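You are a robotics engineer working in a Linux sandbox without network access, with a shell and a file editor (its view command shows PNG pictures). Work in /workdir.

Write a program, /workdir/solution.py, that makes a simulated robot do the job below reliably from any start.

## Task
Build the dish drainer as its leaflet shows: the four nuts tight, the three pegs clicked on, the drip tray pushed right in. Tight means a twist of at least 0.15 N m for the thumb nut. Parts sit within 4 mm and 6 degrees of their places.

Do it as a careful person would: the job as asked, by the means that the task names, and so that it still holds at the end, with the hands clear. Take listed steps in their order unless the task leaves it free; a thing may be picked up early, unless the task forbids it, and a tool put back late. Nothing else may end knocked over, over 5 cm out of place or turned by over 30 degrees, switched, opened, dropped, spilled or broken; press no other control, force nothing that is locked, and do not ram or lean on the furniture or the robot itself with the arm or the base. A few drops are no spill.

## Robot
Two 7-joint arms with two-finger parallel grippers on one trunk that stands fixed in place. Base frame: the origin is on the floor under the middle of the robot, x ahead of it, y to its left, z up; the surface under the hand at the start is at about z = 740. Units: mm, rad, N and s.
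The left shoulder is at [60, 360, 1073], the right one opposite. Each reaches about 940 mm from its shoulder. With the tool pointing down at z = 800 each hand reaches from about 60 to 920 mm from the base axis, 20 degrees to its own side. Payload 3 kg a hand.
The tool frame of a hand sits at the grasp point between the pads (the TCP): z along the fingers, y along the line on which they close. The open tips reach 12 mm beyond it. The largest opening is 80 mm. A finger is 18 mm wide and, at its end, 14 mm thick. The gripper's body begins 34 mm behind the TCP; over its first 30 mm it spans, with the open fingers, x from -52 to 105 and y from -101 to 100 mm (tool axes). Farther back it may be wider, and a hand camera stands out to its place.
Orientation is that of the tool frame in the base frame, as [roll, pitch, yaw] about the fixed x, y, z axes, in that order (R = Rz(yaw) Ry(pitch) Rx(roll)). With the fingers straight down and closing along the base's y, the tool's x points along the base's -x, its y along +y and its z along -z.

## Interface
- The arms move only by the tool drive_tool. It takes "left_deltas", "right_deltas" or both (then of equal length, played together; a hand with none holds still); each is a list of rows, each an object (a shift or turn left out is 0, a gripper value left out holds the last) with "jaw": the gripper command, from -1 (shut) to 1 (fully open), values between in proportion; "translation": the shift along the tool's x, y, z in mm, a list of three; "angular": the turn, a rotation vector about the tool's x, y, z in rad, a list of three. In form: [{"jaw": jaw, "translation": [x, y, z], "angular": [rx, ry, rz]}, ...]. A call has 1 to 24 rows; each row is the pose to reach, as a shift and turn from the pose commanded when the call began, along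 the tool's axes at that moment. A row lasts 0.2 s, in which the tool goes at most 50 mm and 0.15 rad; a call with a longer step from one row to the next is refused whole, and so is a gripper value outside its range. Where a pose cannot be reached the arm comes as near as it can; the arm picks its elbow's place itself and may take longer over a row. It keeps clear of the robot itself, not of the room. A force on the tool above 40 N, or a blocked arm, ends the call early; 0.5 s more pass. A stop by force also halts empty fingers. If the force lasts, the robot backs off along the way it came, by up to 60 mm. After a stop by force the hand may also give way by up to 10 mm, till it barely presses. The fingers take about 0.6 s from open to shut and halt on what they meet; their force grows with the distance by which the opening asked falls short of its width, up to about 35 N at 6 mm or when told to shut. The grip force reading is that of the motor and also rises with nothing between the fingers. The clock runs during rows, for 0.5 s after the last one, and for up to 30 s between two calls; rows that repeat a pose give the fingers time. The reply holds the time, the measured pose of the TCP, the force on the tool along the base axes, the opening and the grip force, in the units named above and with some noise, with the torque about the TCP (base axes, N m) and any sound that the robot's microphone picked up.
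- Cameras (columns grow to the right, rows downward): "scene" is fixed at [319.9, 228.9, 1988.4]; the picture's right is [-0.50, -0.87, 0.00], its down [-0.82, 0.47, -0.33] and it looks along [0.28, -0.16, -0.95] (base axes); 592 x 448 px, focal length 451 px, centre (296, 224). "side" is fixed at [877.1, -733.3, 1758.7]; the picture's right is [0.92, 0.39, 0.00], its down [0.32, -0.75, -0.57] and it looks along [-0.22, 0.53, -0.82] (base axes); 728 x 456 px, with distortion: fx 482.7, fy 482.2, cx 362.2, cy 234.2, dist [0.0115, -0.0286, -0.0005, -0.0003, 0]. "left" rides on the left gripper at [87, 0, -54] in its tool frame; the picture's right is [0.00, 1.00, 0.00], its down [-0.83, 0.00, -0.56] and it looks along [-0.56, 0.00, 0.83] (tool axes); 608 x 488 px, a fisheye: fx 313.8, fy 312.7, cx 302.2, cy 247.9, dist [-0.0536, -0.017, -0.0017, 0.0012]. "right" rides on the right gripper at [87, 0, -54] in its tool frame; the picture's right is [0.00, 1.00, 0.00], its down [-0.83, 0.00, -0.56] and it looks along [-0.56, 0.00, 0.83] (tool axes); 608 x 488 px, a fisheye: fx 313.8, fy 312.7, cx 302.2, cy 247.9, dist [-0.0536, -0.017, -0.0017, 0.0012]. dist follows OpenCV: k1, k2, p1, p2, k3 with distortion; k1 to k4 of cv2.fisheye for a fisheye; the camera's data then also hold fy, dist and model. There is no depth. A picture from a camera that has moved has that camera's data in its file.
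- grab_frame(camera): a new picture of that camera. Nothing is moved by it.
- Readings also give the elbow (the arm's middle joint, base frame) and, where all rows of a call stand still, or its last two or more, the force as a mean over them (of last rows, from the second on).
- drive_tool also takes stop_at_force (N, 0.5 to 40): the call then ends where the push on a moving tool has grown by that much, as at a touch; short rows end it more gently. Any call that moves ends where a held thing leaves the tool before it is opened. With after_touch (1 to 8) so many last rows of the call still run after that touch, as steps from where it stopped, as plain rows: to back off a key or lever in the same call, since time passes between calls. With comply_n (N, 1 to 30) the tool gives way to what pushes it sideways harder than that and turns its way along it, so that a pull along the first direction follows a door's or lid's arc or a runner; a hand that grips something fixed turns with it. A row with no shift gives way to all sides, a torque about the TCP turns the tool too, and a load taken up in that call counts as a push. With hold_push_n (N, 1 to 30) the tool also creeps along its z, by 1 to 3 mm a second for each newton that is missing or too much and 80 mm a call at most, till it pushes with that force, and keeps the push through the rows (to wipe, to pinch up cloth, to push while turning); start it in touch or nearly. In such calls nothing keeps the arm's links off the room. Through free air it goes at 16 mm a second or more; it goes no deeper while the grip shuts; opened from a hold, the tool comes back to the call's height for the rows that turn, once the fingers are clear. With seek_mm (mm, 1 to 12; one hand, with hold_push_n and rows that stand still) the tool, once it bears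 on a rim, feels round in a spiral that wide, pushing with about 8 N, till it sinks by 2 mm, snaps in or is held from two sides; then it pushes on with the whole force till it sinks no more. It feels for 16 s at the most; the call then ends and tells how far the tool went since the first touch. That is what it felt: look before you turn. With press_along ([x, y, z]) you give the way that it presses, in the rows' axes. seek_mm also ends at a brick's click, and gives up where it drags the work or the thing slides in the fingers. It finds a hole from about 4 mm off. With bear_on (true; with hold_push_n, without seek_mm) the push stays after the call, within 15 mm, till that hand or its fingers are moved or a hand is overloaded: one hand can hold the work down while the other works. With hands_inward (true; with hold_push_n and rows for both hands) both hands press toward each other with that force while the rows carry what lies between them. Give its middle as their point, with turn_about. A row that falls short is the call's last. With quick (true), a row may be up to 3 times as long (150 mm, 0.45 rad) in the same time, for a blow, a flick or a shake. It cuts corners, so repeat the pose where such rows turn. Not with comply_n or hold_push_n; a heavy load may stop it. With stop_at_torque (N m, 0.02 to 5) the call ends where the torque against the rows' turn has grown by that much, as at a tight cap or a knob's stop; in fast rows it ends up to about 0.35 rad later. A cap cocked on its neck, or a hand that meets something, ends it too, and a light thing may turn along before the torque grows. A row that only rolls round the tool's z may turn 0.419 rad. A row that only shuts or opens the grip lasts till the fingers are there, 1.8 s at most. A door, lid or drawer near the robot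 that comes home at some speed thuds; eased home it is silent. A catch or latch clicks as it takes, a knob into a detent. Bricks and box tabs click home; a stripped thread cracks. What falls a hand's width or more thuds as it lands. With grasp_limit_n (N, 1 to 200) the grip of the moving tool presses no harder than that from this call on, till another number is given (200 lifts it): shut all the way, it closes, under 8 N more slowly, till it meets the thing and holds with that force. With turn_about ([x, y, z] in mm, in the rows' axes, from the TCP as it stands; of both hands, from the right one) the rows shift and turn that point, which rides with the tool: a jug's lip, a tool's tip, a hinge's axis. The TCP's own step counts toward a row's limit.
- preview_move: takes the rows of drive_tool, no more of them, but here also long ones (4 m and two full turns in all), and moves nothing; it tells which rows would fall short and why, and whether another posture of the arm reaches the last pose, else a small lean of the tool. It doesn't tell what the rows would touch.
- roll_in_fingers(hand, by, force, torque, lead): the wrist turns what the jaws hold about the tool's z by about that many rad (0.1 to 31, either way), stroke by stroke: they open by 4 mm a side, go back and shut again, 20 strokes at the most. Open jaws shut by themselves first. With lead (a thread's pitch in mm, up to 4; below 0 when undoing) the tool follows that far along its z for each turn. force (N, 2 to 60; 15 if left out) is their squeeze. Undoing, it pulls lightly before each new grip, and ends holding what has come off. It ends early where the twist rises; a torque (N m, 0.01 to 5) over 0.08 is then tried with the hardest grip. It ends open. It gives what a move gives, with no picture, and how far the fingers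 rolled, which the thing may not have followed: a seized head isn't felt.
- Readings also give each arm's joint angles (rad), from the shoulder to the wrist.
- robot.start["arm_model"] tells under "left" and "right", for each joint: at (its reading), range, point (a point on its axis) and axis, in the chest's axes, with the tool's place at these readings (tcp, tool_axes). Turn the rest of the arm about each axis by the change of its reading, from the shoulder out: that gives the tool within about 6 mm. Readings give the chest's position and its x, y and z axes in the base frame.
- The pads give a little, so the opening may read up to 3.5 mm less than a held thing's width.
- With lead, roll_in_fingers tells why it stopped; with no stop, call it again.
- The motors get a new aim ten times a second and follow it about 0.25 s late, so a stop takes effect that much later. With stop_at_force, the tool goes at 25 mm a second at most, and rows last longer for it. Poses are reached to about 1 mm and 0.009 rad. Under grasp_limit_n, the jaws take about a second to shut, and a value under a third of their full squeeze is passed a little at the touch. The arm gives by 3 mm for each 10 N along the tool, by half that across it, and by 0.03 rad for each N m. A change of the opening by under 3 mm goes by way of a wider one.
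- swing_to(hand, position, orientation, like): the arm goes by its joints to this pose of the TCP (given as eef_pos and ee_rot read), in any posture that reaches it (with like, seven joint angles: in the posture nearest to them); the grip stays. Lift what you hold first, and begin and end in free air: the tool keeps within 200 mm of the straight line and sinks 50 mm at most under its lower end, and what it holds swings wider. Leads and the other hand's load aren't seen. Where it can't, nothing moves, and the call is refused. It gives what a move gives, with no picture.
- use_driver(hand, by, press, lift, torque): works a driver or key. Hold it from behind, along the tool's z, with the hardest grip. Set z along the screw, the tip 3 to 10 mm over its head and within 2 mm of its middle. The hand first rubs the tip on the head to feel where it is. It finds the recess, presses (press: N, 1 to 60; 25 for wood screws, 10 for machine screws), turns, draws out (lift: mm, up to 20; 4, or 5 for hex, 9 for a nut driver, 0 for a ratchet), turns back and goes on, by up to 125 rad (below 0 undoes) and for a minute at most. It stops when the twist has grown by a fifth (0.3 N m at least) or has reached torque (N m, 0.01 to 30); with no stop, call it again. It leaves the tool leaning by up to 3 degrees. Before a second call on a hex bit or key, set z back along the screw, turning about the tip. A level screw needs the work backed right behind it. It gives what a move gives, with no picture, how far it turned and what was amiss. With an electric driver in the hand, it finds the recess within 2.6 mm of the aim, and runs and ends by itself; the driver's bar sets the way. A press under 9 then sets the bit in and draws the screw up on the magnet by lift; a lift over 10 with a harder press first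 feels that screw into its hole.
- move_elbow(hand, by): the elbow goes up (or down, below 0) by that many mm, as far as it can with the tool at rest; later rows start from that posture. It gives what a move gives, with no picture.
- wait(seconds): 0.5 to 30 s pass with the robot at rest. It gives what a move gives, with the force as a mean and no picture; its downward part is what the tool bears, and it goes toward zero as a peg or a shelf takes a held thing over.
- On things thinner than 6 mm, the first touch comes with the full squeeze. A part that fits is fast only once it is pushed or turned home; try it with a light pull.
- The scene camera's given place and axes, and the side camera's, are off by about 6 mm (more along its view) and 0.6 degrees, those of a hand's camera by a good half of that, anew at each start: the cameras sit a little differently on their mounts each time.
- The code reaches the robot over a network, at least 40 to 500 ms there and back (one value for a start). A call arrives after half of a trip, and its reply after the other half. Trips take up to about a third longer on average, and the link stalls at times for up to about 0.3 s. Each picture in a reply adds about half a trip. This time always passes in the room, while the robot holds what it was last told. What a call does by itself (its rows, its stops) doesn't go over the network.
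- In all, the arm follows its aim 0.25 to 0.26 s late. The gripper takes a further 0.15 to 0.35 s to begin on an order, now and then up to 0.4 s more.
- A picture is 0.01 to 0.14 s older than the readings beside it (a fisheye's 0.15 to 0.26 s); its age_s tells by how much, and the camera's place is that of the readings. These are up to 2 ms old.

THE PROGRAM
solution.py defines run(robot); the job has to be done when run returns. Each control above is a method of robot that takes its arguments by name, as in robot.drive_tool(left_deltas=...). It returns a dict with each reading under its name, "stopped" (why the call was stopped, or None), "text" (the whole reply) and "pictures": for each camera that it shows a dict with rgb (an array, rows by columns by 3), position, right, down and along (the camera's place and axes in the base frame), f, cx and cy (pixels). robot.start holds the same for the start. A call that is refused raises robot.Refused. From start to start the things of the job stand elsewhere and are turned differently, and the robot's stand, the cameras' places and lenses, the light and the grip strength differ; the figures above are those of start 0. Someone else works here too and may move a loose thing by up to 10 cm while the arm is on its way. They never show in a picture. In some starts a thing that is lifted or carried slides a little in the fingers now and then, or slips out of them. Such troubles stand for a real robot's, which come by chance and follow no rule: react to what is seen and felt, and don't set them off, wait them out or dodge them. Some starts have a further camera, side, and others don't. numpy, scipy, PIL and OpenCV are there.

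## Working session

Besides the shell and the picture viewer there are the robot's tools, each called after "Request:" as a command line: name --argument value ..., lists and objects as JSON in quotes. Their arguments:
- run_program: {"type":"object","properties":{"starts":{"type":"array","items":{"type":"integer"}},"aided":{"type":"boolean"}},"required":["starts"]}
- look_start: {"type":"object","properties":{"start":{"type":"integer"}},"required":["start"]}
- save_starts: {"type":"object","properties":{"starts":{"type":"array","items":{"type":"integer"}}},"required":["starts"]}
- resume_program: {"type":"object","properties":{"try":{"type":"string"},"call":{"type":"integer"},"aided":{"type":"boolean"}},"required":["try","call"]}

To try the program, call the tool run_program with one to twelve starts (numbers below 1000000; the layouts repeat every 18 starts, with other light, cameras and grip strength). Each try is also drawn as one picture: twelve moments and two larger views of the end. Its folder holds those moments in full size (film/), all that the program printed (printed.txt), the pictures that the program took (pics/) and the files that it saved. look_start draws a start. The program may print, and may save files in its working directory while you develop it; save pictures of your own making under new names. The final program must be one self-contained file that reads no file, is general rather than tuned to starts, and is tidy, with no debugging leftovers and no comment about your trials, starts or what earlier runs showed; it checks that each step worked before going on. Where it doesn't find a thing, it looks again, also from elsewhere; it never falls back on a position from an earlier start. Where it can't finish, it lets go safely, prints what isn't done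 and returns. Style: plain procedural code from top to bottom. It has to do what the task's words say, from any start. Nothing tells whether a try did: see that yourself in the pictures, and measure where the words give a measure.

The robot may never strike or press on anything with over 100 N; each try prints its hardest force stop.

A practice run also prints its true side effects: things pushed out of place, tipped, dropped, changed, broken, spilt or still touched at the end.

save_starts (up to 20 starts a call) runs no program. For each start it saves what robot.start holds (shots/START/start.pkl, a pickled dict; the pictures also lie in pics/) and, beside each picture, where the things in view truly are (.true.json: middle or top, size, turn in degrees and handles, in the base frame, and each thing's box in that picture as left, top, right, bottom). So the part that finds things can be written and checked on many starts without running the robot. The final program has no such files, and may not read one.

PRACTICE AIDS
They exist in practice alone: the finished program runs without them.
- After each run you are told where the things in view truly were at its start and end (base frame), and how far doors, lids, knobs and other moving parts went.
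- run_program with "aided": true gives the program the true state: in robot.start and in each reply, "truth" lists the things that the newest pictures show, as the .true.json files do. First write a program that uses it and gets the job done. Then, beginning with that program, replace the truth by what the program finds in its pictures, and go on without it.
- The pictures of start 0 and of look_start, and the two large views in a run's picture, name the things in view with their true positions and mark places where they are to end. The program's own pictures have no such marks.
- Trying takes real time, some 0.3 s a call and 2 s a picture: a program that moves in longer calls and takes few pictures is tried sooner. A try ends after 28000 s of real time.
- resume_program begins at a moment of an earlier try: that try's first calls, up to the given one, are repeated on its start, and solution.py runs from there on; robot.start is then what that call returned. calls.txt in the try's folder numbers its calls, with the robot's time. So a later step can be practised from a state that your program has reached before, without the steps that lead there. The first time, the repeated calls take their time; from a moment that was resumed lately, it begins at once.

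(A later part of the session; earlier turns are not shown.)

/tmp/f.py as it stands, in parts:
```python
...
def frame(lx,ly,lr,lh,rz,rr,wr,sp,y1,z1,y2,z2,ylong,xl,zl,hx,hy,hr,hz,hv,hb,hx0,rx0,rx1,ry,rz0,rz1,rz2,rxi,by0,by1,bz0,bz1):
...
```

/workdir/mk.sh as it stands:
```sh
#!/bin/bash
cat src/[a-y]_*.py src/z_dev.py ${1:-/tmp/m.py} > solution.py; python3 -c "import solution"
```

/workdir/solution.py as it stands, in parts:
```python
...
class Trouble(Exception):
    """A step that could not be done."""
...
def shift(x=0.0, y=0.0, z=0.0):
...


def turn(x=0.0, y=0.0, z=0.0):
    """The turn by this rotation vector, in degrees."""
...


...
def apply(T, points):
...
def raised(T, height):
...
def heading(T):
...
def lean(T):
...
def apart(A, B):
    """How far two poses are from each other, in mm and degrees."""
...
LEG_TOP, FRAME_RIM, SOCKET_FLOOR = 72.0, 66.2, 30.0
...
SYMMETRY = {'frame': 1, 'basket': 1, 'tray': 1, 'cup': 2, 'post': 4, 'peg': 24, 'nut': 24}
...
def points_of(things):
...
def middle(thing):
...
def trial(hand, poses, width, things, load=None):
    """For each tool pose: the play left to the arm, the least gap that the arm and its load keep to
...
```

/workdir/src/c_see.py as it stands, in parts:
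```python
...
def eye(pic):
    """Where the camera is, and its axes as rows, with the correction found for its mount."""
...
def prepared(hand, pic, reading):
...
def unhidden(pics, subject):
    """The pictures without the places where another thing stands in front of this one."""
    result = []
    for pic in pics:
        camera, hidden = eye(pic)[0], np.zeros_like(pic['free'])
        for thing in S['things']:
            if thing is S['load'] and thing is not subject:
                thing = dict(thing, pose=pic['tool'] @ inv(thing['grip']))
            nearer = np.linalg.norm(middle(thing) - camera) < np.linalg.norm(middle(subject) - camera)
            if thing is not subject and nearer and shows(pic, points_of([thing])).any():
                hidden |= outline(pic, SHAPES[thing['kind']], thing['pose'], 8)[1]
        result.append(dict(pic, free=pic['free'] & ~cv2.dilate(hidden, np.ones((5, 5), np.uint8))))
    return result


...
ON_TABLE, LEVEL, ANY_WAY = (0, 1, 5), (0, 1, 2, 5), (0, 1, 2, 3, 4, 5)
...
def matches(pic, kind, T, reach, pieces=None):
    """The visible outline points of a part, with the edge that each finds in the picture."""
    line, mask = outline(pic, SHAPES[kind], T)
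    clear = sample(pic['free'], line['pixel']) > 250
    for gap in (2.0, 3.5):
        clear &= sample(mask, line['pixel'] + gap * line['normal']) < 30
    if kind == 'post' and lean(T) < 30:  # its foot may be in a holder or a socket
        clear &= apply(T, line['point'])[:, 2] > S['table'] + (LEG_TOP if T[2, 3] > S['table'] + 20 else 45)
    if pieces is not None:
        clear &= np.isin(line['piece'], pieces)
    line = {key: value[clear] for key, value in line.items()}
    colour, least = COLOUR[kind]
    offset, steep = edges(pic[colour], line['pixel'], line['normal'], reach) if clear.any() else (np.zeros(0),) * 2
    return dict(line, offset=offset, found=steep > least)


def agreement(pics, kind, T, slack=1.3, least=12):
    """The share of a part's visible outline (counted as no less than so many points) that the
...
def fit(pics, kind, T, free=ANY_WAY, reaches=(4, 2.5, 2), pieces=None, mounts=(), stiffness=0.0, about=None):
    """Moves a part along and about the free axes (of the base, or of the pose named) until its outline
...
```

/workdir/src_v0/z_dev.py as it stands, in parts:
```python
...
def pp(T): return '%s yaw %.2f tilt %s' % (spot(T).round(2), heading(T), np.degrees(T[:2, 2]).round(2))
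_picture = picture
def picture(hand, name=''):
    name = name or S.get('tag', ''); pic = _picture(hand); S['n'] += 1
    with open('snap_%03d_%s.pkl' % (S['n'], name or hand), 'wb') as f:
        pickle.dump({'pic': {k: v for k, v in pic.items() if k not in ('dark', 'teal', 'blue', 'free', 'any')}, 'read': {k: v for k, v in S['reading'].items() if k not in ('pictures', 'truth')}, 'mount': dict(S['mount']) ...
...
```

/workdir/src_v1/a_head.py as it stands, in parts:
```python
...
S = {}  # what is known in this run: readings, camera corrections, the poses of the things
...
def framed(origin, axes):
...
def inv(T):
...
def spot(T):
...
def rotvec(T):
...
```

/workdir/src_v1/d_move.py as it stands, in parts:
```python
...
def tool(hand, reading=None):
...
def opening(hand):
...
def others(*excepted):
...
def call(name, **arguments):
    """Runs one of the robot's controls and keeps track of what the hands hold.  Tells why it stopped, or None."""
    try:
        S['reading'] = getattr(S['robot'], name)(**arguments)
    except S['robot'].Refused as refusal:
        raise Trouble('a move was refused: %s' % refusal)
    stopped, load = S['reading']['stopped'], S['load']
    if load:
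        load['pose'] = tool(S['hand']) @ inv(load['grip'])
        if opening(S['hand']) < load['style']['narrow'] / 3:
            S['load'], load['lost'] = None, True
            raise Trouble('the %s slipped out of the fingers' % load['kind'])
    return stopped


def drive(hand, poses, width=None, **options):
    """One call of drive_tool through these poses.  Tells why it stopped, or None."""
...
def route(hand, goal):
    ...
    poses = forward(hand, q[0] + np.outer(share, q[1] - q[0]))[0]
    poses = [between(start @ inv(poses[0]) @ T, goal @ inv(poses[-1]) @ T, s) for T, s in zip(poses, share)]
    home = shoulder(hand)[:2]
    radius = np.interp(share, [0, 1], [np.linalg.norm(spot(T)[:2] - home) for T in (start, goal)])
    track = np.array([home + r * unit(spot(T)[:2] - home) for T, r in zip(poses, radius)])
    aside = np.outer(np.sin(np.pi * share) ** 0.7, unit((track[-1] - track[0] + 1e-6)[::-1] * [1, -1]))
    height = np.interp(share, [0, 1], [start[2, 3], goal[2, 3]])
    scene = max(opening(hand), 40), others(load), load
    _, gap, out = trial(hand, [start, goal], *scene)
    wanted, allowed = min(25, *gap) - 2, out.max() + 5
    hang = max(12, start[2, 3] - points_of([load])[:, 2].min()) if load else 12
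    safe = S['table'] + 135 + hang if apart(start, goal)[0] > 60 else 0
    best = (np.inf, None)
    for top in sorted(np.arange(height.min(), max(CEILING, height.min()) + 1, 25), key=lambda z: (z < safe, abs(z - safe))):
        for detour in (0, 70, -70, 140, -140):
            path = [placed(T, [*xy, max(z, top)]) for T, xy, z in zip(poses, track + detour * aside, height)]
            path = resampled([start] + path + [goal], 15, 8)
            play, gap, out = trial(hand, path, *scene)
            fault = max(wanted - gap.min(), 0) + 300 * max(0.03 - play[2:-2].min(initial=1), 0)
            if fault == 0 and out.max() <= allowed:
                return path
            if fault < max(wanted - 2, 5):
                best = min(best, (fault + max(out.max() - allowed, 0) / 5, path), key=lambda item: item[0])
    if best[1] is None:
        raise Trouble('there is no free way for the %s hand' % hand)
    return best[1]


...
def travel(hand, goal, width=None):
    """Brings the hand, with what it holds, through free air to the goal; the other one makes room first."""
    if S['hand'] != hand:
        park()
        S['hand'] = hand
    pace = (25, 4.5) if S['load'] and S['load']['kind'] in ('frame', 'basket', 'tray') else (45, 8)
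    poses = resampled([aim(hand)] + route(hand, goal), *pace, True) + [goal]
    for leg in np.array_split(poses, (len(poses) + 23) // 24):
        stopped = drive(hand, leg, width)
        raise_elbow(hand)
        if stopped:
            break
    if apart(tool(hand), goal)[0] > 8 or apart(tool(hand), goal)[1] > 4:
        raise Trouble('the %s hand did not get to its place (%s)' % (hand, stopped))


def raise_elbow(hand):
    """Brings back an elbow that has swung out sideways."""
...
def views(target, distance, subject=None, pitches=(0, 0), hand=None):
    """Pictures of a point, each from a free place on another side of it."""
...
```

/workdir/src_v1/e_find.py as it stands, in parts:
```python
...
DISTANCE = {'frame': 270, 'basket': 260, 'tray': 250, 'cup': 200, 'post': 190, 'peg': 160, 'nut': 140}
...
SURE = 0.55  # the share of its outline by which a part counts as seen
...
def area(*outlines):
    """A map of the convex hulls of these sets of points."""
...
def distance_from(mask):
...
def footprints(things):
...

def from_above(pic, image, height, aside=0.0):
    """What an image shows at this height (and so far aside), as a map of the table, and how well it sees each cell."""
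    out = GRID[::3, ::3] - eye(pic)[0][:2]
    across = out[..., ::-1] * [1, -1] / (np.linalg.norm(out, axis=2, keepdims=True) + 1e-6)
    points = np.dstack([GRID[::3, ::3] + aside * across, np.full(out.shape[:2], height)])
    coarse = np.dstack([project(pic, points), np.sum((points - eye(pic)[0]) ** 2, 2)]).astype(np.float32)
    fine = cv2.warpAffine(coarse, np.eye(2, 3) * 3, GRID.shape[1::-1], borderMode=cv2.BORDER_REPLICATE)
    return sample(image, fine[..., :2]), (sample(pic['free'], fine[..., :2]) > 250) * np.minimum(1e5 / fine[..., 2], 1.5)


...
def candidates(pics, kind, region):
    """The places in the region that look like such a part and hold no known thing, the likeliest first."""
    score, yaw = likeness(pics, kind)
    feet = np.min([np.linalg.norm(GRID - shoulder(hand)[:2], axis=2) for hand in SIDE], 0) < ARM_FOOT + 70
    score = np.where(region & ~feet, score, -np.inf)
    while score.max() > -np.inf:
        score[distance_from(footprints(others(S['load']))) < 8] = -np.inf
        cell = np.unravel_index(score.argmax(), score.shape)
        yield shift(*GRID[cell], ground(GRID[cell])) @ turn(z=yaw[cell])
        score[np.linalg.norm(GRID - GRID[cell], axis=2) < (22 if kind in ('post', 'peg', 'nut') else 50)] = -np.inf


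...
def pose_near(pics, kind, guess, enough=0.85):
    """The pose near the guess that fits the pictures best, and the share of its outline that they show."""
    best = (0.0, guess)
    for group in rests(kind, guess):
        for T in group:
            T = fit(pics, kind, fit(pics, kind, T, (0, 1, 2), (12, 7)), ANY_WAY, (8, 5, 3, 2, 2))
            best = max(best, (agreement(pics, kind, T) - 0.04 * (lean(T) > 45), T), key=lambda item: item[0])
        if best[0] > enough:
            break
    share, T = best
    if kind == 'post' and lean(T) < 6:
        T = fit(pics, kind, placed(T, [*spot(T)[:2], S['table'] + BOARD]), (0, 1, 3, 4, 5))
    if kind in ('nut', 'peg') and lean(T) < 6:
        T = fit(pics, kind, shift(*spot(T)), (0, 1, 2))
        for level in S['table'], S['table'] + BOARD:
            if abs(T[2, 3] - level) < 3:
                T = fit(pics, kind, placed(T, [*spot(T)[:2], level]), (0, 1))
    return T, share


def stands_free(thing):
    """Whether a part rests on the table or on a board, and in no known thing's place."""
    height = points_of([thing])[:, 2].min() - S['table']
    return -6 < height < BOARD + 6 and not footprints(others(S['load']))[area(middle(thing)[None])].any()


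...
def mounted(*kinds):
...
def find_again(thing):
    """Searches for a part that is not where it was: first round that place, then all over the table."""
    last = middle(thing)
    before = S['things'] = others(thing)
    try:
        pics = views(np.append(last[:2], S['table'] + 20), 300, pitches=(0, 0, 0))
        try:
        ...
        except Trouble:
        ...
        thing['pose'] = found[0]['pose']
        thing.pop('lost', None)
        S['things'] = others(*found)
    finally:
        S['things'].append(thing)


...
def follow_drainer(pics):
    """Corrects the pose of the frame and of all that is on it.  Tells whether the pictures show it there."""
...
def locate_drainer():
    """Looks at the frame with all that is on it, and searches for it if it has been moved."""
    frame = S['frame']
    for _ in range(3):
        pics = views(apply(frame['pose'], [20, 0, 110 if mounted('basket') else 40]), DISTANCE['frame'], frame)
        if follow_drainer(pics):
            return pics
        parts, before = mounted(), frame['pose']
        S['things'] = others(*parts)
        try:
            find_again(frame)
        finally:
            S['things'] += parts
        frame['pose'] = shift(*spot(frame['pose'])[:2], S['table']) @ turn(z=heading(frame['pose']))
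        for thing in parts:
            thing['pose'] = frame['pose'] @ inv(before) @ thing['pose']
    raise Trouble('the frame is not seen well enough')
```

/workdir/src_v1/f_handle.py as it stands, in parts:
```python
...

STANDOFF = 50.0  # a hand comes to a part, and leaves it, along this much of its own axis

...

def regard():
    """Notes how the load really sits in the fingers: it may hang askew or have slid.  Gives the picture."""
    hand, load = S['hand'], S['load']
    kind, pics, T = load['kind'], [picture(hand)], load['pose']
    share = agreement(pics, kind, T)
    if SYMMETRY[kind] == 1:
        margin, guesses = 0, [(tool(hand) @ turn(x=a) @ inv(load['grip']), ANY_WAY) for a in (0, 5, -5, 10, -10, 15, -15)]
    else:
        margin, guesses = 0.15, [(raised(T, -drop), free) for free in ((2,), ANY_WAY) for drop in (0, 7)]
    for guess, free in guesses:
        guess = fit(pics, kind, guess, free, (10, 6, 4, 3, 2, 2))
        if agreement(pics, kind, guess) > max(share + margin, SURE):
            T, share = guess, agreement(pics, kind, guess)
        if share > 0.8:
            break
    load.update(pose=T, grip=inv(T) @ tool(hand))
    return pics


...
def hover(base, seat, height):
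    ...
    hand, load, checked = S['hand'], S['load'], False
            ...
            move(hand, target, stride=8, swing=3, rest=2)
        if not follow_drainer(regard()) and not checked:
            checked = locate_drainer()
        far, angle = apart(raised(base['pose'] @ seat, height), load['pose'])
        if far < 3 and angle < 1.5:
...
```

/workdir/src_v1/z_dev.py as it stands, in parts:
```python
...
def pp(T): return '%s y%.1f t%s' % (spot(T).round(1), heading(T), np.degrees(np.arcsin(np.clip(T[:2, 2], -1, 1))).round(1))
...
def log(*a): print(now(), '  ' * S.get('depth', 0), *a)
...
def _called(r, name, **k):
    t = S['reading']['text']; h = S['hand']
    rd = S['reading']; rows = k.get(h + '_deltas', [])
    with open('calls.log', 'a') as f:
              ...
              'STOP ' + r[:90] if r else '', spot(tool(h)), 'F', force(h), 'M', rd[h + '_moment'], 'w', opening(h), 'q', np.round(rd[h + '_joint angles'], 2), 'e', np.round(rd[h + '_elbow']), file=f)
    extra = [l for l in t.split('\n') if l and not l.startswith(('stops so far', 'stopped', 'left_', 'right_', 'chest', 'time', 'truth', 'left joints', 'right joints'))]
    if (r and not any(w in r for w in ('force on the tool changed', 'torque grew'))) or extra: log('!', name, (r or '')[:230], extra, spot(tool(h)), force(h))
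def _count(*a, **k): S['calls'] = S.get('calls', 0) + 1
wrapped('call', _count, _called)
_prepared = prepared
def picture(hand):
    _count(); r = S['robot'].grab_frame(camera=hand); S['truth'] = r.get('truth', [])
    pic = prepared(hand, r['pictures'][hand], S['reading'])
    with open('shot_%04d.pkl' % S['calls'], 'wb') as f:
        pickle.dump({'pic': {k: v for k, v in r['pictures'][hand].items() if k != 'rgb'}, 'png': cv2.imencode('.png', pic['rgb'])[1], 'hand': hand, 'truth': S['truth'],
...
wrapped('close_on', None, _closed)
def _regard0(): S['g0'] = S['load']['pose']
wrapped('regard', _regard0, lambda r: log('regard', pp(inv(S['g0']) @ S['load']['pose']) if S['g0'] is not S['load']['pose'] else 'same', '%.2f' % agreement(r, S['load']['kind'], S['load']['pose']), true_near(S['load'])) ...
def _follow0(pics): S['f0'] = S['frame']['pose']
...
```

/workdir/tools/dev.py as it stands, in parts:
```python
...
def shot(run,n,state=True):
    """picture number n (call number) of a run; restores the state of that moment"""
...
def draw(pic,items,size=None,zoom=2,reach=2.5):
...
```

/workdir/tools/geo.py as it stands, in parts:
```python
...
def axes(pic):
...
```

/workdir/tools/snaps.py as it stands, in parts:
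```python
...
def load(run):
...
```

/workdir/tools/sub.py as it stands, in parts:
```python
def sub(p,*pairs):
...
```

```bash
cd /workdir; cat > /tmp/e2.py <<'E'
import sys; sys.path.insert(0,'/workdir/tools')
from dev import *
run='023_start12'
for n in (141,143,168,170,190,193,195,220,222,247,282,285):
    p=shot(run,n); C=framed(p['position'],p['axes']); D=inv(p['tool'])@C
    if n==141: D0=D
    print(n,spot(D).round(2),np.degrees(rotvec(D@inv(D0))).round(2),p['age_s'])
E
OMP_NUM_THREADS=1 python3 /tmp/e2.py; cat tools/fake.py
```

```text
141 [ 86.6   -0.41 -54.  ] [ 0. -0.  0.] 0.162
143 [ 86.69  -0.47 -53.98] [ 0.01  0.04 -0.1 ] 0.157
168 [ 86.06  -0.13 -53.96] [ 0.01 -0.03 -0.01] 0.169
170 [ 86.54  -1.07 -53.58] [-0.02 -0.04 -0.2 ] 0.176
190 [ 86.7    0.29 -53.84] [ 0.11 -0.06 -0.04] 0.174
193 [ 87.24   0.11 -53.91] [-0.07 -0.09 -0.02] 0.177
195 [ 86.99   0.13 -54.16] [-0.04 -0.03 -0.01] 0.183
220 [ 86.43   0.06 -53.9 ] [ 0.12 -0.   -0.06] 0.158
222 [ 86.3   -0.16 -54.1 ] [ 0.04 -0.03 -0.05] 0.183
247 [ 86.82   0.71 -53.47] [ 0.05 -0.11  0.03] 0.227
282 [ 86.9    0.57 -53.24] [ 0.13 -0.08 -0.02] 0.243
285 [ 86.8    0.5  -53.36] [ 0.09 -0.04 -0.08] 0.236
"""kinematic dry run of the planner"""
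from dev import *
import solution as sol
class Fake:
    class Refused(Exception): pass
    def __init__(s):
        s.start=dict(START0); s.r={k:v for k,v in START0.items() if k!='pictures'}; s.T={h:tool(h,START0) for h in SIDE}; s.total=0; s.narrow=0
    def drive_tool(s,**k):
        h=L if 'left_deltas' in k else R; rows=k[h+'_deltas']; r=s.r=dict(s.r); assert 1<=len(rows)<=24
        pt,pa=np.zeros(3),np.zeros(3)
        for row in rows:
            t,a=np.array(row.get('translation',[0,0,0])),np.array(row.get('angular',[0,0,0]))
            d=(Rotation.from_rotvec(pa).inv()*Rotation.from_rotvec(a)).magnitude()
            assert np.linalg.norm(t-pt)<=50 and d<=(0.419 if not a[:2].any() else 0.15),(t-pt,d)
            pt,pa=t,a
            if 'jaw' in row: r[h+'_gripper_width']=max((row['jaw']+1)*40,s.narrow if row['jaw']==-1 else 0)
        s.T[h]=s.T[h]@placed(turn(*np.degrees(a)),t); q,play=postures(h,[s.T[h]])
        if play[0]<0.0: print('   PLAY',h,pp(s.T[h]),play,q)
        r[h+'_eef_pos']=spot(s.T[h]).tolist(); r[h+'_ee_rot']=Rotation.from_matrix(s.T[h][:3,:3]).as_euler('xyz').tolist(); r[h+'_joint angles']=q[0].tolist()
        r[h+'_elbow']=forward(h,q)[1][0,3].tolist(); r['time_s']+=len(rows)*0.2+0.9; r['stopped']=None; r['text']='heard: snap' if k.get('stop_at_force')==13 else ''
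        if k.get('stop_at_force')==3: r['stopped']='force on the tool changed'
        r[h+'_moment']=[0,0,0.3]
        if 'stop_at_torque' in k:
            s.total+=a[2]
            if s.total>38: s.total=0; r['stopped']='torque grew'
        return r
def dry(st):
    pics,things=calibrated(st,'survey','calib'); rob=Fake()
    S.update(robot=rob,reading=rob.r,things=things,frame=things[0],load=None,hand=L,floor=740,aim={h:tool(h,START0) for h in SIDE},calls=0)
    map_table(pics)
    S['things']+=[{'kind':'holder','pose':t['pose']} for t in loose('post')]
    for t in loose('nut','peg'): t['pose']=shift(*spot(t['pose']))
    for k,T in pickle.load(open('tools/fine.pkl','rb'))[st]: things[k]['pose']=T
    sol.survey=lambda:None
    sol.persist(place_frame); fast=os.environ.get('ONLY')
    sol.place_frame=lambda:None
    build()
LYING={'nut':40,'peg':100}
sol.picture=lambda h:{'tool':tool(h)}; sol.unhidden=lambda p,t:p; sol.agreement=lambda *a,**k:1.0; sol.fit=lambda pics,kind,T,*a,**k:T
sol.pose_near=lambda pics,kind,T,*a:(T,1.0)
sol.views=lambda *a,**k:[None]
_c=sol.close_on
def co(t,way): S['robot'].narrow=way['style']['narrow']; _c(t,way)
sol.close_on=co
_l=sol.lower
def lo(goal,entry,limit=4): _l(goal,entry-4,limit)
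os.chdir('/workdir')
sol.persist=lambda step,*a: (log('==',step.__name__,*a),step(*a))[1] if not S.get('retry') else None
def persist(step,*a):
    log('==',step.__name__,*a)
    for k in range(3):
        try: return step(*a)
        except Trouble as e: print('SETBACK',e); sol.recover()
    raise Trouble
sol.persist=persist
_s=sol.seen_on_seat
def ss(t):
    if t['kind']!='tray': t['pose']=base_of(t['kind'])['pose']@SEATS[t['kind']][t['seat']]@shift(z=5*(t['kind']=='nut' and 'tight' not in t))
    return _s(t)
sol.seen_on_seat=ss
if __name__=='__main__':
    for st in map(int,sys.argv[1:]):
        t0=time.time(); print('######',st)
        try: dry(st)
        except Trouble: print('FAILED',st)
        print('###### cpu',time.time()-t0,'sim',S['reading']['time_s'])
```

```bash
cd /workdir; grep -rn "grab_frame" src_v0 src/0_base0.py | head; grep -h "grab_frame" runs/023_start12/calls.txt | head -3; ls runs/023_start12 | grep -v "^shot_\|^state_"; python3 - <<'E'
import pickle
d=pickle.load(open('/workdir/runs/023_start12/shot_0141.pkl','rb')); print(d['read']['text'][:1500]); print(d['pic'].keys())
E
```

```text
src_v0/c_see.py:86:    return prepared(hand, S['robot'].grab_frame(camera=hand)['pictures'][hand], S['reading'])
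src_v0/z_dev.py:17:    for t in S['robot'].grab_frame(camera='scene').get('truth', []):
src_v0/z_dev.py:38:    T = S['robot'].grab_frame(camera='scene')['truth']
src_v0/0_base0.py:34:    r=S['robot'].grab_frame(camera=cam)
src_v0/0_base0.py:54:    for t in S['robot'].grab_frame(camera='scene')['truth']:
src/0_base0.py:34:    r=S['robot'].grab_frame(camera=cam)
src/0_base0.py:54:    for t in S['robot'].grab_frame(camera='scene')['truth']:
3 5.8 s grab_frame
5 9.2 s grab_frame
7 14.5 s grab_frame
calls.log
calls.txt
film
film.png
pics
printed.txt
solution.py
time_s: 360.1
left_eef_pos: [450.2, 428.2, 1075.7]
left_ee_rot: [3.135, 0.002, 3.136]
left_wrist_force: [-0.4, 0.3, 0.6]
left_moment: [0.03, -0.02, -0.01]
left_gripper_width: 15.8
left_finger_force: 0.1
left_joint angles: [-0.281, -0.471, 0.101, 2.534, 0.045, 1.075, -0.216]
left_elbow: [-5.6, 333.7, 1394.5]
right_eef_pos: [639.5, -429.6, 955.5]
right_ee_rot: [-3.134, 0.0, -1.572]
right_wrist_force: [1.0, -0.4, -0.3]
right_moment: [-0.02, 0.04, 0.0]
right_gripper_width: 11.5
right_finger_force: 29.4
right_joint angles: [0.222, 0.255, -0.353, 2.072, 0.12, 0.826, -1.772]
right_elbow: [217.2, -356.2, 1361.9]
right joints allow a turn about the tool's z of: [4.363, -1.92]
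chest position: [0.1, -0.0, 1073.1]
chest axes: [[1.0, 0.0, 0.0], [0.0, 1.0, 0.0], [0.0, 0.0, 1.0]]
dict_keys(['position', 'right', 'down', 'along', 'f', 'cx', 'cy', 'fy', 'dist', 'model', 'age_s'])
```

```bash
cd /workdir; cat > /tmp/v1.py <<'E'
import sys; sys.path.insert(0,'/workdir/tools')
from dev import *
ims=[]
for run,ns in (('023_start12',(141,143)),('023_start3',(157,341))):
    for n in ns:
        p=shot(run,n)
        ims.append(draw(p,[('post',S['load']['pose'])],zoom=3)[:900,700:1120])
cv2.imwrite('view/a.png',np.hstack(ims)[...,::-1])
E
python3 /tmp/v1.py
```

```text
(no output)
```

View /workdir/view/a.png

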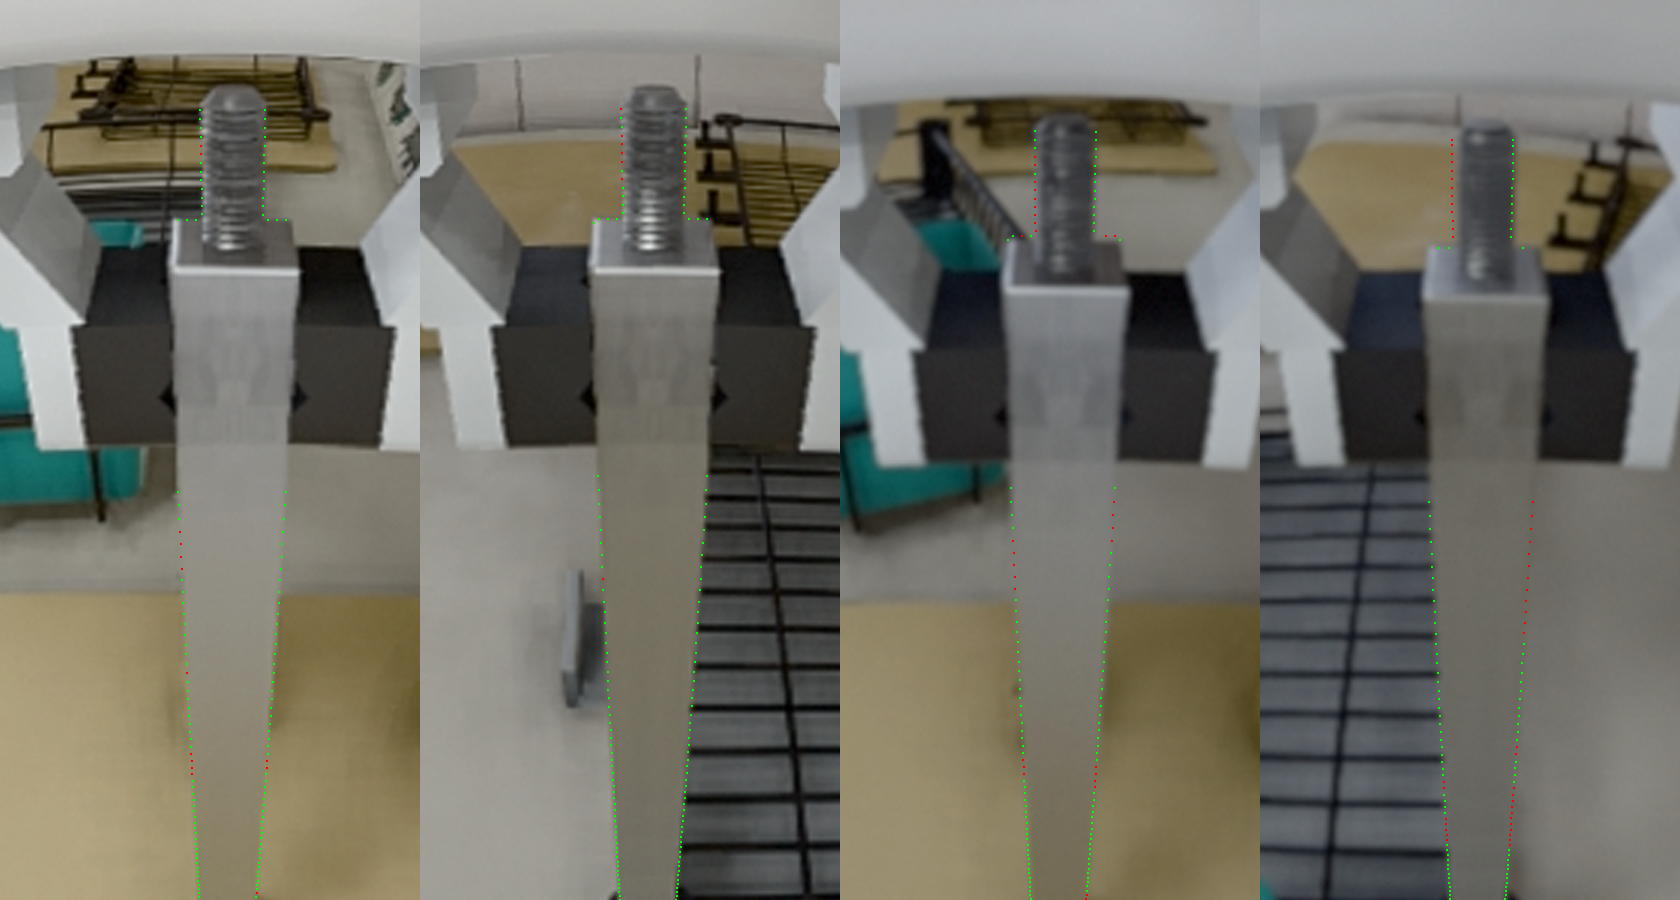

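```bash
cd /workdir; grep -h "push_tray" runs/023_start3/calls.log runs/023_start8/calls.log | grep "move<push" | sed 's/  */ /g; s/drive move<push_tray<fit_tray<<module> drive_tool//' | cut -c1-290 | head -20; python3 - <<'E'
import pickle
d=pickle.load(open('/workdir/shots/0/start.pkl','rb')); print(d['arm_model']['left']['range'])
E
```

```text
 292.7 #106 drive move<push_tray<fit_tray drive_tool l 9 [ 0. 0. 50.] {'stop_at_force': 4} [314.8 -83.7 762.6] F [-0.1 -0.3 -0.3] M [0.0, -0.01, 0.04] w 15.6 q [ 0.75 0.54 0.29 2.25 -1.04 0.52 -0.87] e [ 213. 181. 1304.]
 297.3 #107 drive move<push_tray<fit_tray drive_tool l 24 [105.3 -0. 34.2] {'stop_at_force': 4} STOP stopped in row 20 (left hand): the force on the tool changed by as much as was asked; the [395.4 -57.3 761.9] F [ 1.1 0. -0.6] M [-0.04, -0.04, 0.01] w 15.6 q [ 0.64 0.57 0.24 2.2 -1.05 0.4
 299.3 #108 drive move<push_tray<fit_tray drive_tool l 7 [ -5.1 0. -51.6] {} [376.8 -63.4 809.4] F [-0.2 -1.1 0.7] M [0.02, -0.01, 0.01] w 15.6 q [ 0.62 0.44 0.32 2.27 -0.95 0.53 -1.08] e [ 211. 218. 1325.]
 318.5 #115 drive move<push_tray<fit_tray drive_tool l 9 [ 0. -0. 50.] {'stop_at_force': 4} [392. -58.6 761.3] F [0.4 0.8 0.2] M [-0.02, 0.05, 0.0] w 16.1 q [ 0.7 0.56 0.19 2.2 -1.03 0.46 -1.02] e [ 232. 194. 1300.]
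 321.8 #116 drive move<push_tray<fit_tray drive_tool l 14 [49.2 -0. 16. ] {'stop_at_force': 4} [441.8 -42.5 761.6] F [-0.6 0.5 0.4] M [0.0, -0.01, -0.01] w 16.1 q [ 0.63 0.59 0.17 2.15 -1.01 0.45 -1.12] e [ 249. 205. 1289.]
 324.5 #117 drive move<push_tray<fit_tray drive_tool l 15 [10.5 0. 3.4] {'stop_at_force': 3} STOP stopped in row 11 (left hand): the force on the tool changed by as much as was asked; the [447.8 -40.5 761.2] F [-1.7 -0.5 -0.6] M [-0.02, 0.0, -0.03] w 16.1 q [ 0.62 0.6 0.17 2.14 -1.01 0.44 
 326.5 #118 drive move<push_tray<fit_tray drive_tool l 7 [ -4.2 -0.1 -52.3] {} [428.8 -46.6 810.4] F [0.1 0.8 0.1] M [-0.03, -0.04, -0.01] w 16.1 q [ 0.59 0.46 0.25 2.22 -0.9 0.51 -1.21] e [ 228. 222. 1319.]
 327.0 #114 drive move<push_tray<fit_tray drive_tool l 9 [-0. 0. 50.] {'stop_at_force': 4} [302.2 -13.5 763.5] F [-0.3 -0.5 -0.1] M [-0.01, -0.02, -0.03] w 16.2 q [ 0.56 0.45 0.36 2.46 -1.44 0.4 -0.88] e [ 221. 225. 1327.]
 329.6 #115 drive move<push_tray<fit_tray drive_tool l 24 [104.8 -0. 34. ] {'stop_at_force': 4} STOP stopped in row 10 (left hand): the force on the tool changed by as much as was asked; the [333.6 -12.3 763.7] F [ 0.1 0.5 -0.1] M [-0.02, -0.05, -0.01] w 16.2 q [ 0.52 0.47 0.34 2.41 -1.43 
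 331.6 #116 drive move<push_tray<fit_tray drive_tool l 7 [ -5.1 0.6 -50.9] {} [313.4 -14.3 810.6] F [ 0.6 0.3 -0.4] M [0.0, 0.0, 0.02] w 16.2 q [ 0.5 0.31 0.42 2.52 -1.25 0.39 -1.08] e [ 192. 249. 1351.]
 353.0 #124 drive move<push_tray<fit_tray drive_tool l 9 [ 0. 0. 50.] {'stop_at_force': 4} [333.3 -15.9 763. ] F [-0.7 0.2 -0.8] M [0.0, -0.01, 0.0] w 15.0 q [ 0.59 0.47 0.27 2.41 -1.42 0.36 -0.95] e [ 225. 222. 1321.]
 358.0 #125 drive move<push_tray<fit_tray drive_tool l 24 [98.3 -0. 31.9] {'stop_at_force': 4} STOP stopped in row 22 (left hand): the force on the tool changed by as much as was asked; the [420.9 -15.7 761.9] F [-0.8 0.1 -0.5] M [-0.01, 0.0, -0.02] w 15.0 q [ 0.49 0.55 0.25 2.26 -1.32 0.3
 360.0 #126 drive move<push_tray<fit_tray drive_tool l 7 [ -4.1 -1.5 -52.6] {} [401.2 -14.1 811.4] F [ 0.1 0.6 -0.6] M [0.03, -0.01, 0.01] w 15.0 q [ 0.44 0.39 0.34 2.38 -1.14 0.36 -1.33] e [ 223. 255. 1334.]
 381.7 #134 drive move<push_tray<fit_tray drive_tool l 9 [ 0. 0. 50.] {'stop_at_force': 4} [417.7 -13.8 764. ] F [ 0.6 -0.8 -0.5] M [-0.02, -0.01, 0.03] w 16.9 q [ 0.52 0.54 0.21 2.28 -1.29 0.32 -1.21] e [ 251. 228. 1303.]
 383.8 #135 drive move<push_tray<fit_tray drive_tool l 7 [16.7 -0. 5.4] {'stop_at_force': 4} [435.4 -13.2 763.7] F [ 0. -0.1 0. ] M [-0.01, -0.01, -0.03] w 16.9 q [ 0.5 0.56 0.21 2.24 -1.26 0.32 -1.27] e [ 258. 231. 1298.]
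 386.5 #136 drive move<push_tray<fit_tray drive_tool l 15 [10.5 -0. 3.4] {'stop_at_force': 3} STOP stopped in row 10 (left hand): the force on the tool changed by as much as was asked; the [442.4 -13.8 763.9] F [-0.7 0.3 -0.1] M [-0.01, -0.02, 0.02] w 16.9 q [ 0.49 0.56 0.22 2.23 -1.25 0.3
 388.6 #137 drive move<push_tray<fit_tray drive_tool l 7 [ -5.3 0. -50.7] {} [421.5 -13.8 810.6] F [ 0.2 0.3 -0.5] M [0.01, 0.01, 0.0] w 16.9 q [ 0.45 0.41 0.3 2.34 -1.12 0.36 -1.38] e [ 228. 250. 1331.]
[[-2.86234, 2.86234], [-1.72788, 1.72788], [-2.86234, 2.86234], [0.10472, 3.03687], [-2.86234, 2.86234], [-0.57596, 3.12414], [-3.64774, 2.07694]]
```

```bash
cd /workdir; python3 - <<'E'
import sys; sys.path.insert(0,'tools')
from sub import sub
sub('src/c_see.py',
("""    return prepared(hand, S['robot'].grab_frame(camera=hand)['pictures'][hand], S['reading'])
""","""    call('grab_frame', camera=hand)
    return prepared(hand, S['reading']['pictures'][hand], S['reading'])
"""),
("(LEG_TOP if T[2, 3] > S['table'] + 20 else 45)","(LEG_TOP - 3 if T[2, 3] > S['table'] + 20 else 45)"))
sub('src/z_dev.py',
("""_prepared = prepared
def picture(hand):
    _count(); r = S['robot'].grab_frame(camera=hand); S['truth'] = r.get('truth', [])
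    pic = prepared(hand, r['pictures'][hand], S['reading'])
""","""_picture = picture
def picture(hand):
    pic = _picture(hand); r = S['reading']; S['truth'] = r.get('truth', [])
"""),
("""    t = S['reading']['text']; h = S['hand']
""","""    if name == 'grab_frame': return
    t = S['reading']['text']; h = S['hand']
"""),
("'truth', 'left joints'","'truth', 'the right tool went', 'the left tool went', 'left joints'"),
("def _regard0(): S['g0'] = S['load']['pose']","def _regard0(*a): S['g0'] = S['load']['grip']"),
("""lambda r: log('regard', pp(inv(S['g0']) @ S['load']['pose']) if S['g0'] is not S['load']['pose'] else 'same',""",
 """lambda r, *a: log('regard', spot(inv(S['load']['grip']) @ S['g0']).round(1), 'r%s' % np.degrees(rotvec(inv(S['load']['grip']) @ S['g0'])).round(1),"""))
sub('src/d_move.py',
("""        if opening(S['hand']) < load['style']['narrow'] / 3:
""","""        if not load['style']['narrow'] / 3 < opening(S['hand']) < load['style']['narrow'] + 8:
"""),
("""    _, gap, out = trial(hand, [start, goal], *scene)
    wanted, allowed = min(25, *gap) - 2, out.max() + 5
    hang = max(12, start[2, 3] - points_of([load])[:, 2].min()) if load else 12
    safe = S['table'] + 135 + hang if apart(start, goal)[0] > 60 else 0
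""","""    _, end_gaps, end_out = trial(hand, [start, goal], *scene)
    hang = max(12, start[2, 3] - points_of([load])[:, 2].min()) if load else 12
    safe = max(S['table'] + 135 + hang, S['floor']) if apart(start, goal)[0] > 60 else 0
"""),
("""            fault = max(wanted - gap.min(), 0) + 300 * max(0.03 - play[2:-2].min(initial=1), 0)
            if fault == 0 and out.max() <= allowed:
                return path
            if fault < max(wanted - 2, 5):
                best = min(best, (fault + max(out.max() - allowed, 0) / 5, path), key=lambda item: item[0])
""","""            away = np.array([[np.hypot(*(spot(T) - spot(end))[:2]) + apart(T, end)[1] for end in (start, goal)] for T in path])
            wanted = np.minimum((end_gaps - 2 + np.maximum(away - 10, 0) / 3).min(1), 23)
            strain = 300 * max(0.03 - play[2:-2].min(initial=1), 0)
            fault = max((wanted - gap).max(), 0) + strain + max(out.max() - end_out.max() - 5, 0) / 5
            if fault == 0:
                return path
            if (gap > np.minimum(wanted - 3, 5)).all() and strain < 20:
                best = min(best, (fault, path), key=lambda item: item[0])
"""),
("""        stopped = drive(hand, leg, width)
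        raise_elbow(hand)
        if stopped:
            break
    if apart(tool(hand), goal)[0] > 8 or apart(tool(hand), goal)[1] > 4:
        raise Trouble('the %s hand did not get to its place (%s)' % (hand, stopped))
""","""        drive(hand, leg, width)
        raise_elbow(hand)
        far, angle = apart(tool(hand), leg[-1])
        if far > 8 or angle > 4:
            raise Trouble('the %s hand did not get to its place' % hand)
"""))
sub('src/e_find.py',
("""        score[distance_from(footprints(others(S['load']))) < 8] = -np.inf
""","""        score[distance_from(taken()) < 8] = -np.inf
"""),
("""def from_above(pic""","""def taken():
    \"\"\"A map of the places where a part is known to be.\"\"\"
    return footprints([thing for thing in others(S['load']) if thing['kind'] != 'holder' and not thing.get('lost')])


def from_above(pic"""),
("""not footprints(others(S['load']))[area(middle(thing)[None])].any()""","""not taken()[area(middle(thing)[None])].any()"""),
("""    best = (0.0, guess)
""","""    best, doubt = (0.0, guess), 0.28 if kind == 'post' else 0.04  # any two long edges look like a lying post
"""),
("- 0.04 * (lean(T) > 45), T)","- doubt * (lean(T) > 45), T)"),
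("""    last = middle(thing)
    before = S['things'] = others(thing)
    try:
""","""    last = middle(thing)
    thing['lost'], S['floor'] = True, S['table'] + 210
    try:
"""),
("""        thing.pop('lost', None)
        S['things'] = others(*found)
    finally:
        S['things'].append(thing)
""","""        thing['lost'] = False
        S['things'] = others(*found)
    finally:
        S['floor'] = S['table']
"""),
("""    frame = S['frame']
    for _ in range(3):
        pics = views(apply(frame['pose'], [20, 0, 110 if mounted('basket') else 40]), DISTANCE['frame'], frame)
        if follow_drainer(pics):
            return pics
        parts, before = mounted(), frame['pose']
        S['things'] = others(*parts)
        try:
            find_again(frame)
        finally:
            S['things'] += parts
        frame['pose'] = shift(*spot(frame['pose'])[:2], S['table']) @ turn(z=heading(frame['pose']))
        for thing in parts:
            thing['pose'] = frame['pose'] @ inv(before) @ thing['pose']
""","""    frame = S['frame']
    for _ in range(3):
        pics = views(apply(frame['pose'], [20, 0, 110 if mounted('basket') else 40]), DISTANCE['frame'], frame)
        seen, before = follow_drainer(pics), frame['pose']
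        for thing in [frame] + mounted():
            thing['lost'] = not seen
        if seen:
            return pics
        if S['load']:
            break
        find_again(frame)
        frame['pose'] = shift(*spot(frame['pose'])[:2], S['table']) @ turn(z=heading(frame['pose']))
        for thing in mounted():
            thing.update(pose=frame['pose'] @ inv(before) @ thing['pose'], lost=False)
"""))
sub('src/c_see.py',
("            if thing is not subject and nearer and shows","            if thing is not subject and nearer and not thing.get('lost') and shows"))
sub('src/f_handle.py',
("""def regard():
    \"\"\"Notes how the load really sits in the fingers: it may hang askew or have slid.  Gives the picture.\"\"\"
    hand, load = S['hand'], S['load']
    kind, pics, T = load['kind'], [picture(hand)], load['pose']
    share = agreement(pics, kind, T)
    if SYMMETRY[kind] == 1:
        margin, guesses = 0, [(tool(hand) @ turn(x=a) @ inv(load['grip']), ANY_WAY) for a in (0, 5, -5, 10, -10, 15, -15)]
    else:
        margin, guesses = 0.15, [(raised(T, -drop), free) for free in ((2,), ANY_WAY) for drop in (0, 7)]
    for guess, free in guesses:
        guess = fit(pics, kind, guess, free, (10, 6, 4, 3, 2, 2))
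        if agreement(pics, kind, guess) > max(share + margin, SURE):
            T, share = guess, agreement(pics, kind, guess)
        if share > 0.8:
            break
    load.update(pose=T, grip=inv(T) @ tool(hand))
    return pics
""","""def regard(margin=0.05):
    \"\"\"Notes how the load really sits in the fingers.  That it has slid or swung is believed if this
    fits the picture better by the margin.  Gives the picture.\"\"\"
    hand, load = S['hand'], S['load']
    kind, pics, at = load['kind'], [picture(hand)], tool(hand)
    T = fit(pics, kind, load['pose'], ANY_WAY, (3, 2, 2), stiffness=HELD_FAST, about=at)
    share = agreement(pics, kind, T) + margin
    slides = [raised(load['pose'], -drop) for drop in (0, 4, 9, -5)]
    swings = [at @ turn(*size * way) @ inv(load['grip']) for size in (5, 10, 15, 20) for way in np.vstack([np.eye(3)[:2], -np.eye(3)[:2]])]
    for k, guess in enumerate(slides + swings):
        if k >= len(slides) and share > 0.8:
            break
        guess = fit(pics, kind, guess, ANY_WAY, (10, 6, 4, 3, 2, 2), stiffness=HELD_LOOSELY, about=at)
        if agreement(pics, kind, guess) > max(share, SURE):
            T, share = guess, agreement(pics, kind, guess)
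    load.update(pose=T, grip=inv(T) @ at)
    return pics
"""),
("""STANDOFF = 50.0 """,
"""# How firmly a part is taken to keep its place in the fingers, along and about the tool's axes.
HELD_FAST, HELD_LOOSELY = np.array([40, 10, 40, 10, 40, 10]), np.array([1, 10, 1, 0.1, 0.1, 10])
STANDOFF = 50.0 """),
("""        if not follow_drainer(regard()) and not checked:
            checked = locate_drainer()
""","""        pics = regard()
        if agreement(pics, load['kind'], load['pose'], 2.5) < 0.35:
            raise Trouble('the %s is not seen well enough in the fingers' % load['kind'])
        if not follow_drainer(pics) and not checked:
            checked = locate_drainer()
"""))
E
./mk.sh /tmp/m0.py
cat > /tmp/e3.py <<'E'
import sys; sys.path.insert(0,'/workdir/tools')
from dev import *
import solution as sol
sol.log=lambda *a:None
for run,ns in (('023_start12',(118,143,170,222,285)),('023_start3',(133,159,341)),('023_start8',(152,203))):
    for n in ns:
        p=shot(run,n); ld=S['load']; kind=ld['kind']
        # tool pose from the camera's place
        G0=ld['grip']; sol.picture=lambda h:p
        S['reading']=dict(S['reading']); res=[]; t0=time.time()
        ld['pose']=p['tool']@inv(G0); sol.regard(); T0=ld['pose']; G0=ld['grip']
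        for D in [shift(z=3),shift(z=6),shift(z=11),shift(x=2),shift(x=-4),turn(y=1.5),turn(y=-1.5),turn(y=3),turn(y=-8),turn(y=15),shift(2,0,5)@turn(y=-4)]:
            ld['pose']=p['tool']@inv(D)@inv(G0); ld['grip']=inv(ld['pose'])@p['tool']; sol.regard()
            E=inv(T0)@ld['pose']; pts=[[0,0,0]] if kind!='basket' else [[140,85,32],[-140,85,32]]
            e=apply(E,pts)-pts; res.append('%.1f/%.1f'%(np.linalg.norm(e[:,:2],axis=1).max(),np.abs(e[:,2]).max()))
        print(run[9:],n,kind,' '.join(res),'%.1fs'%((time.time()-t0)/12))
E
OMP_NUM_THREADS=1 python3 /tmp/e3.py
```

```text
12 118 cup 0.4/0.4 0.3/0.3 0.3/0.3 0.5/0.5 0.3/0.3 0.1/0.1 0.6/0.3 0.1/0.1 0.1/0.1 0.5/0.5 0.5/0.5 0.2s
12 143 post 0.2/0.6 0.1/0.4 0.1/0.4 0.5/0.6 0.6/1.3 3.5/0.0 0.1/0.0 7.1/0.1 0.1/0.0 2.4/5.3 0.4/0.6 0.2s
12 170 post 0.1/0.2 0.4/0.8 1.3/2.9 0.3/0.6 0.7/1.2 3.5/0.0 1.5/3.6 0.0/0.0 0.0/0.0 0.0/0.1 0.7/1.9 0.2s
12 222 post 0.6/2.9 0.1/0.3 0.1/0.3 0.9/1.5 0.5/1.4 3.5/0.1 3.6/0.1 0.1/0.0 0.1/0.1 0.1/0.1 0.4/0.7 0.2s
12 285 basket 0.2/0.3 0.0/0.0 0.0/0.0 0.1/0.0 0.0/0.0 0.0/0.1 0.0/0.1 0.0/0.2 0.0/0.0 0.0/0.0 0.0/0.0 1.0s
3 133 cup 0.3/0.6 0.2/0.5 0.2/0.5 0.2/0.1 0.3/0.4 0.1/0.3 0.1/0.3 0.1/0.3 0.1/0.3 0.1/0.3 0.1/0.2 0.2s
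3 159 post 0.3/0.4 0.1/0.2 0.1/0.2 0.6/0.9 0.6/1.2 3.5/0.0 0.2/0.2 7.1/0.1 0.2/0.2 0.0/0.1 0.5/0.8 0.2s
3 341 post 0.5/3.0 3.0/7.3 3.1/7.6 2.7/6.5 0.7/1.8 2.8/6.8 2.9/7.1 0.2/0.6 0.2/0.4 0.2/0.5 2.7/6.5 0.8s
8 152 cup 0.1/0.0 0.3/0.4 0.4/0.3 0.1/0.0 0.2/0.3 0.2/0.1 0.1/0.1 0.1/0.1 0.2/0.1 0.1/0.1 0.1/0.1 0.3s
8 203 post 0.2/0.2 0.2/0.6 0.2/0.6 0.4/0.6 0.7/1.4 3.6/0.0 0.1/0.0 0.1/0.0 0.1/0.0 4.0/0.1 0.3/0.5 0.2s
```

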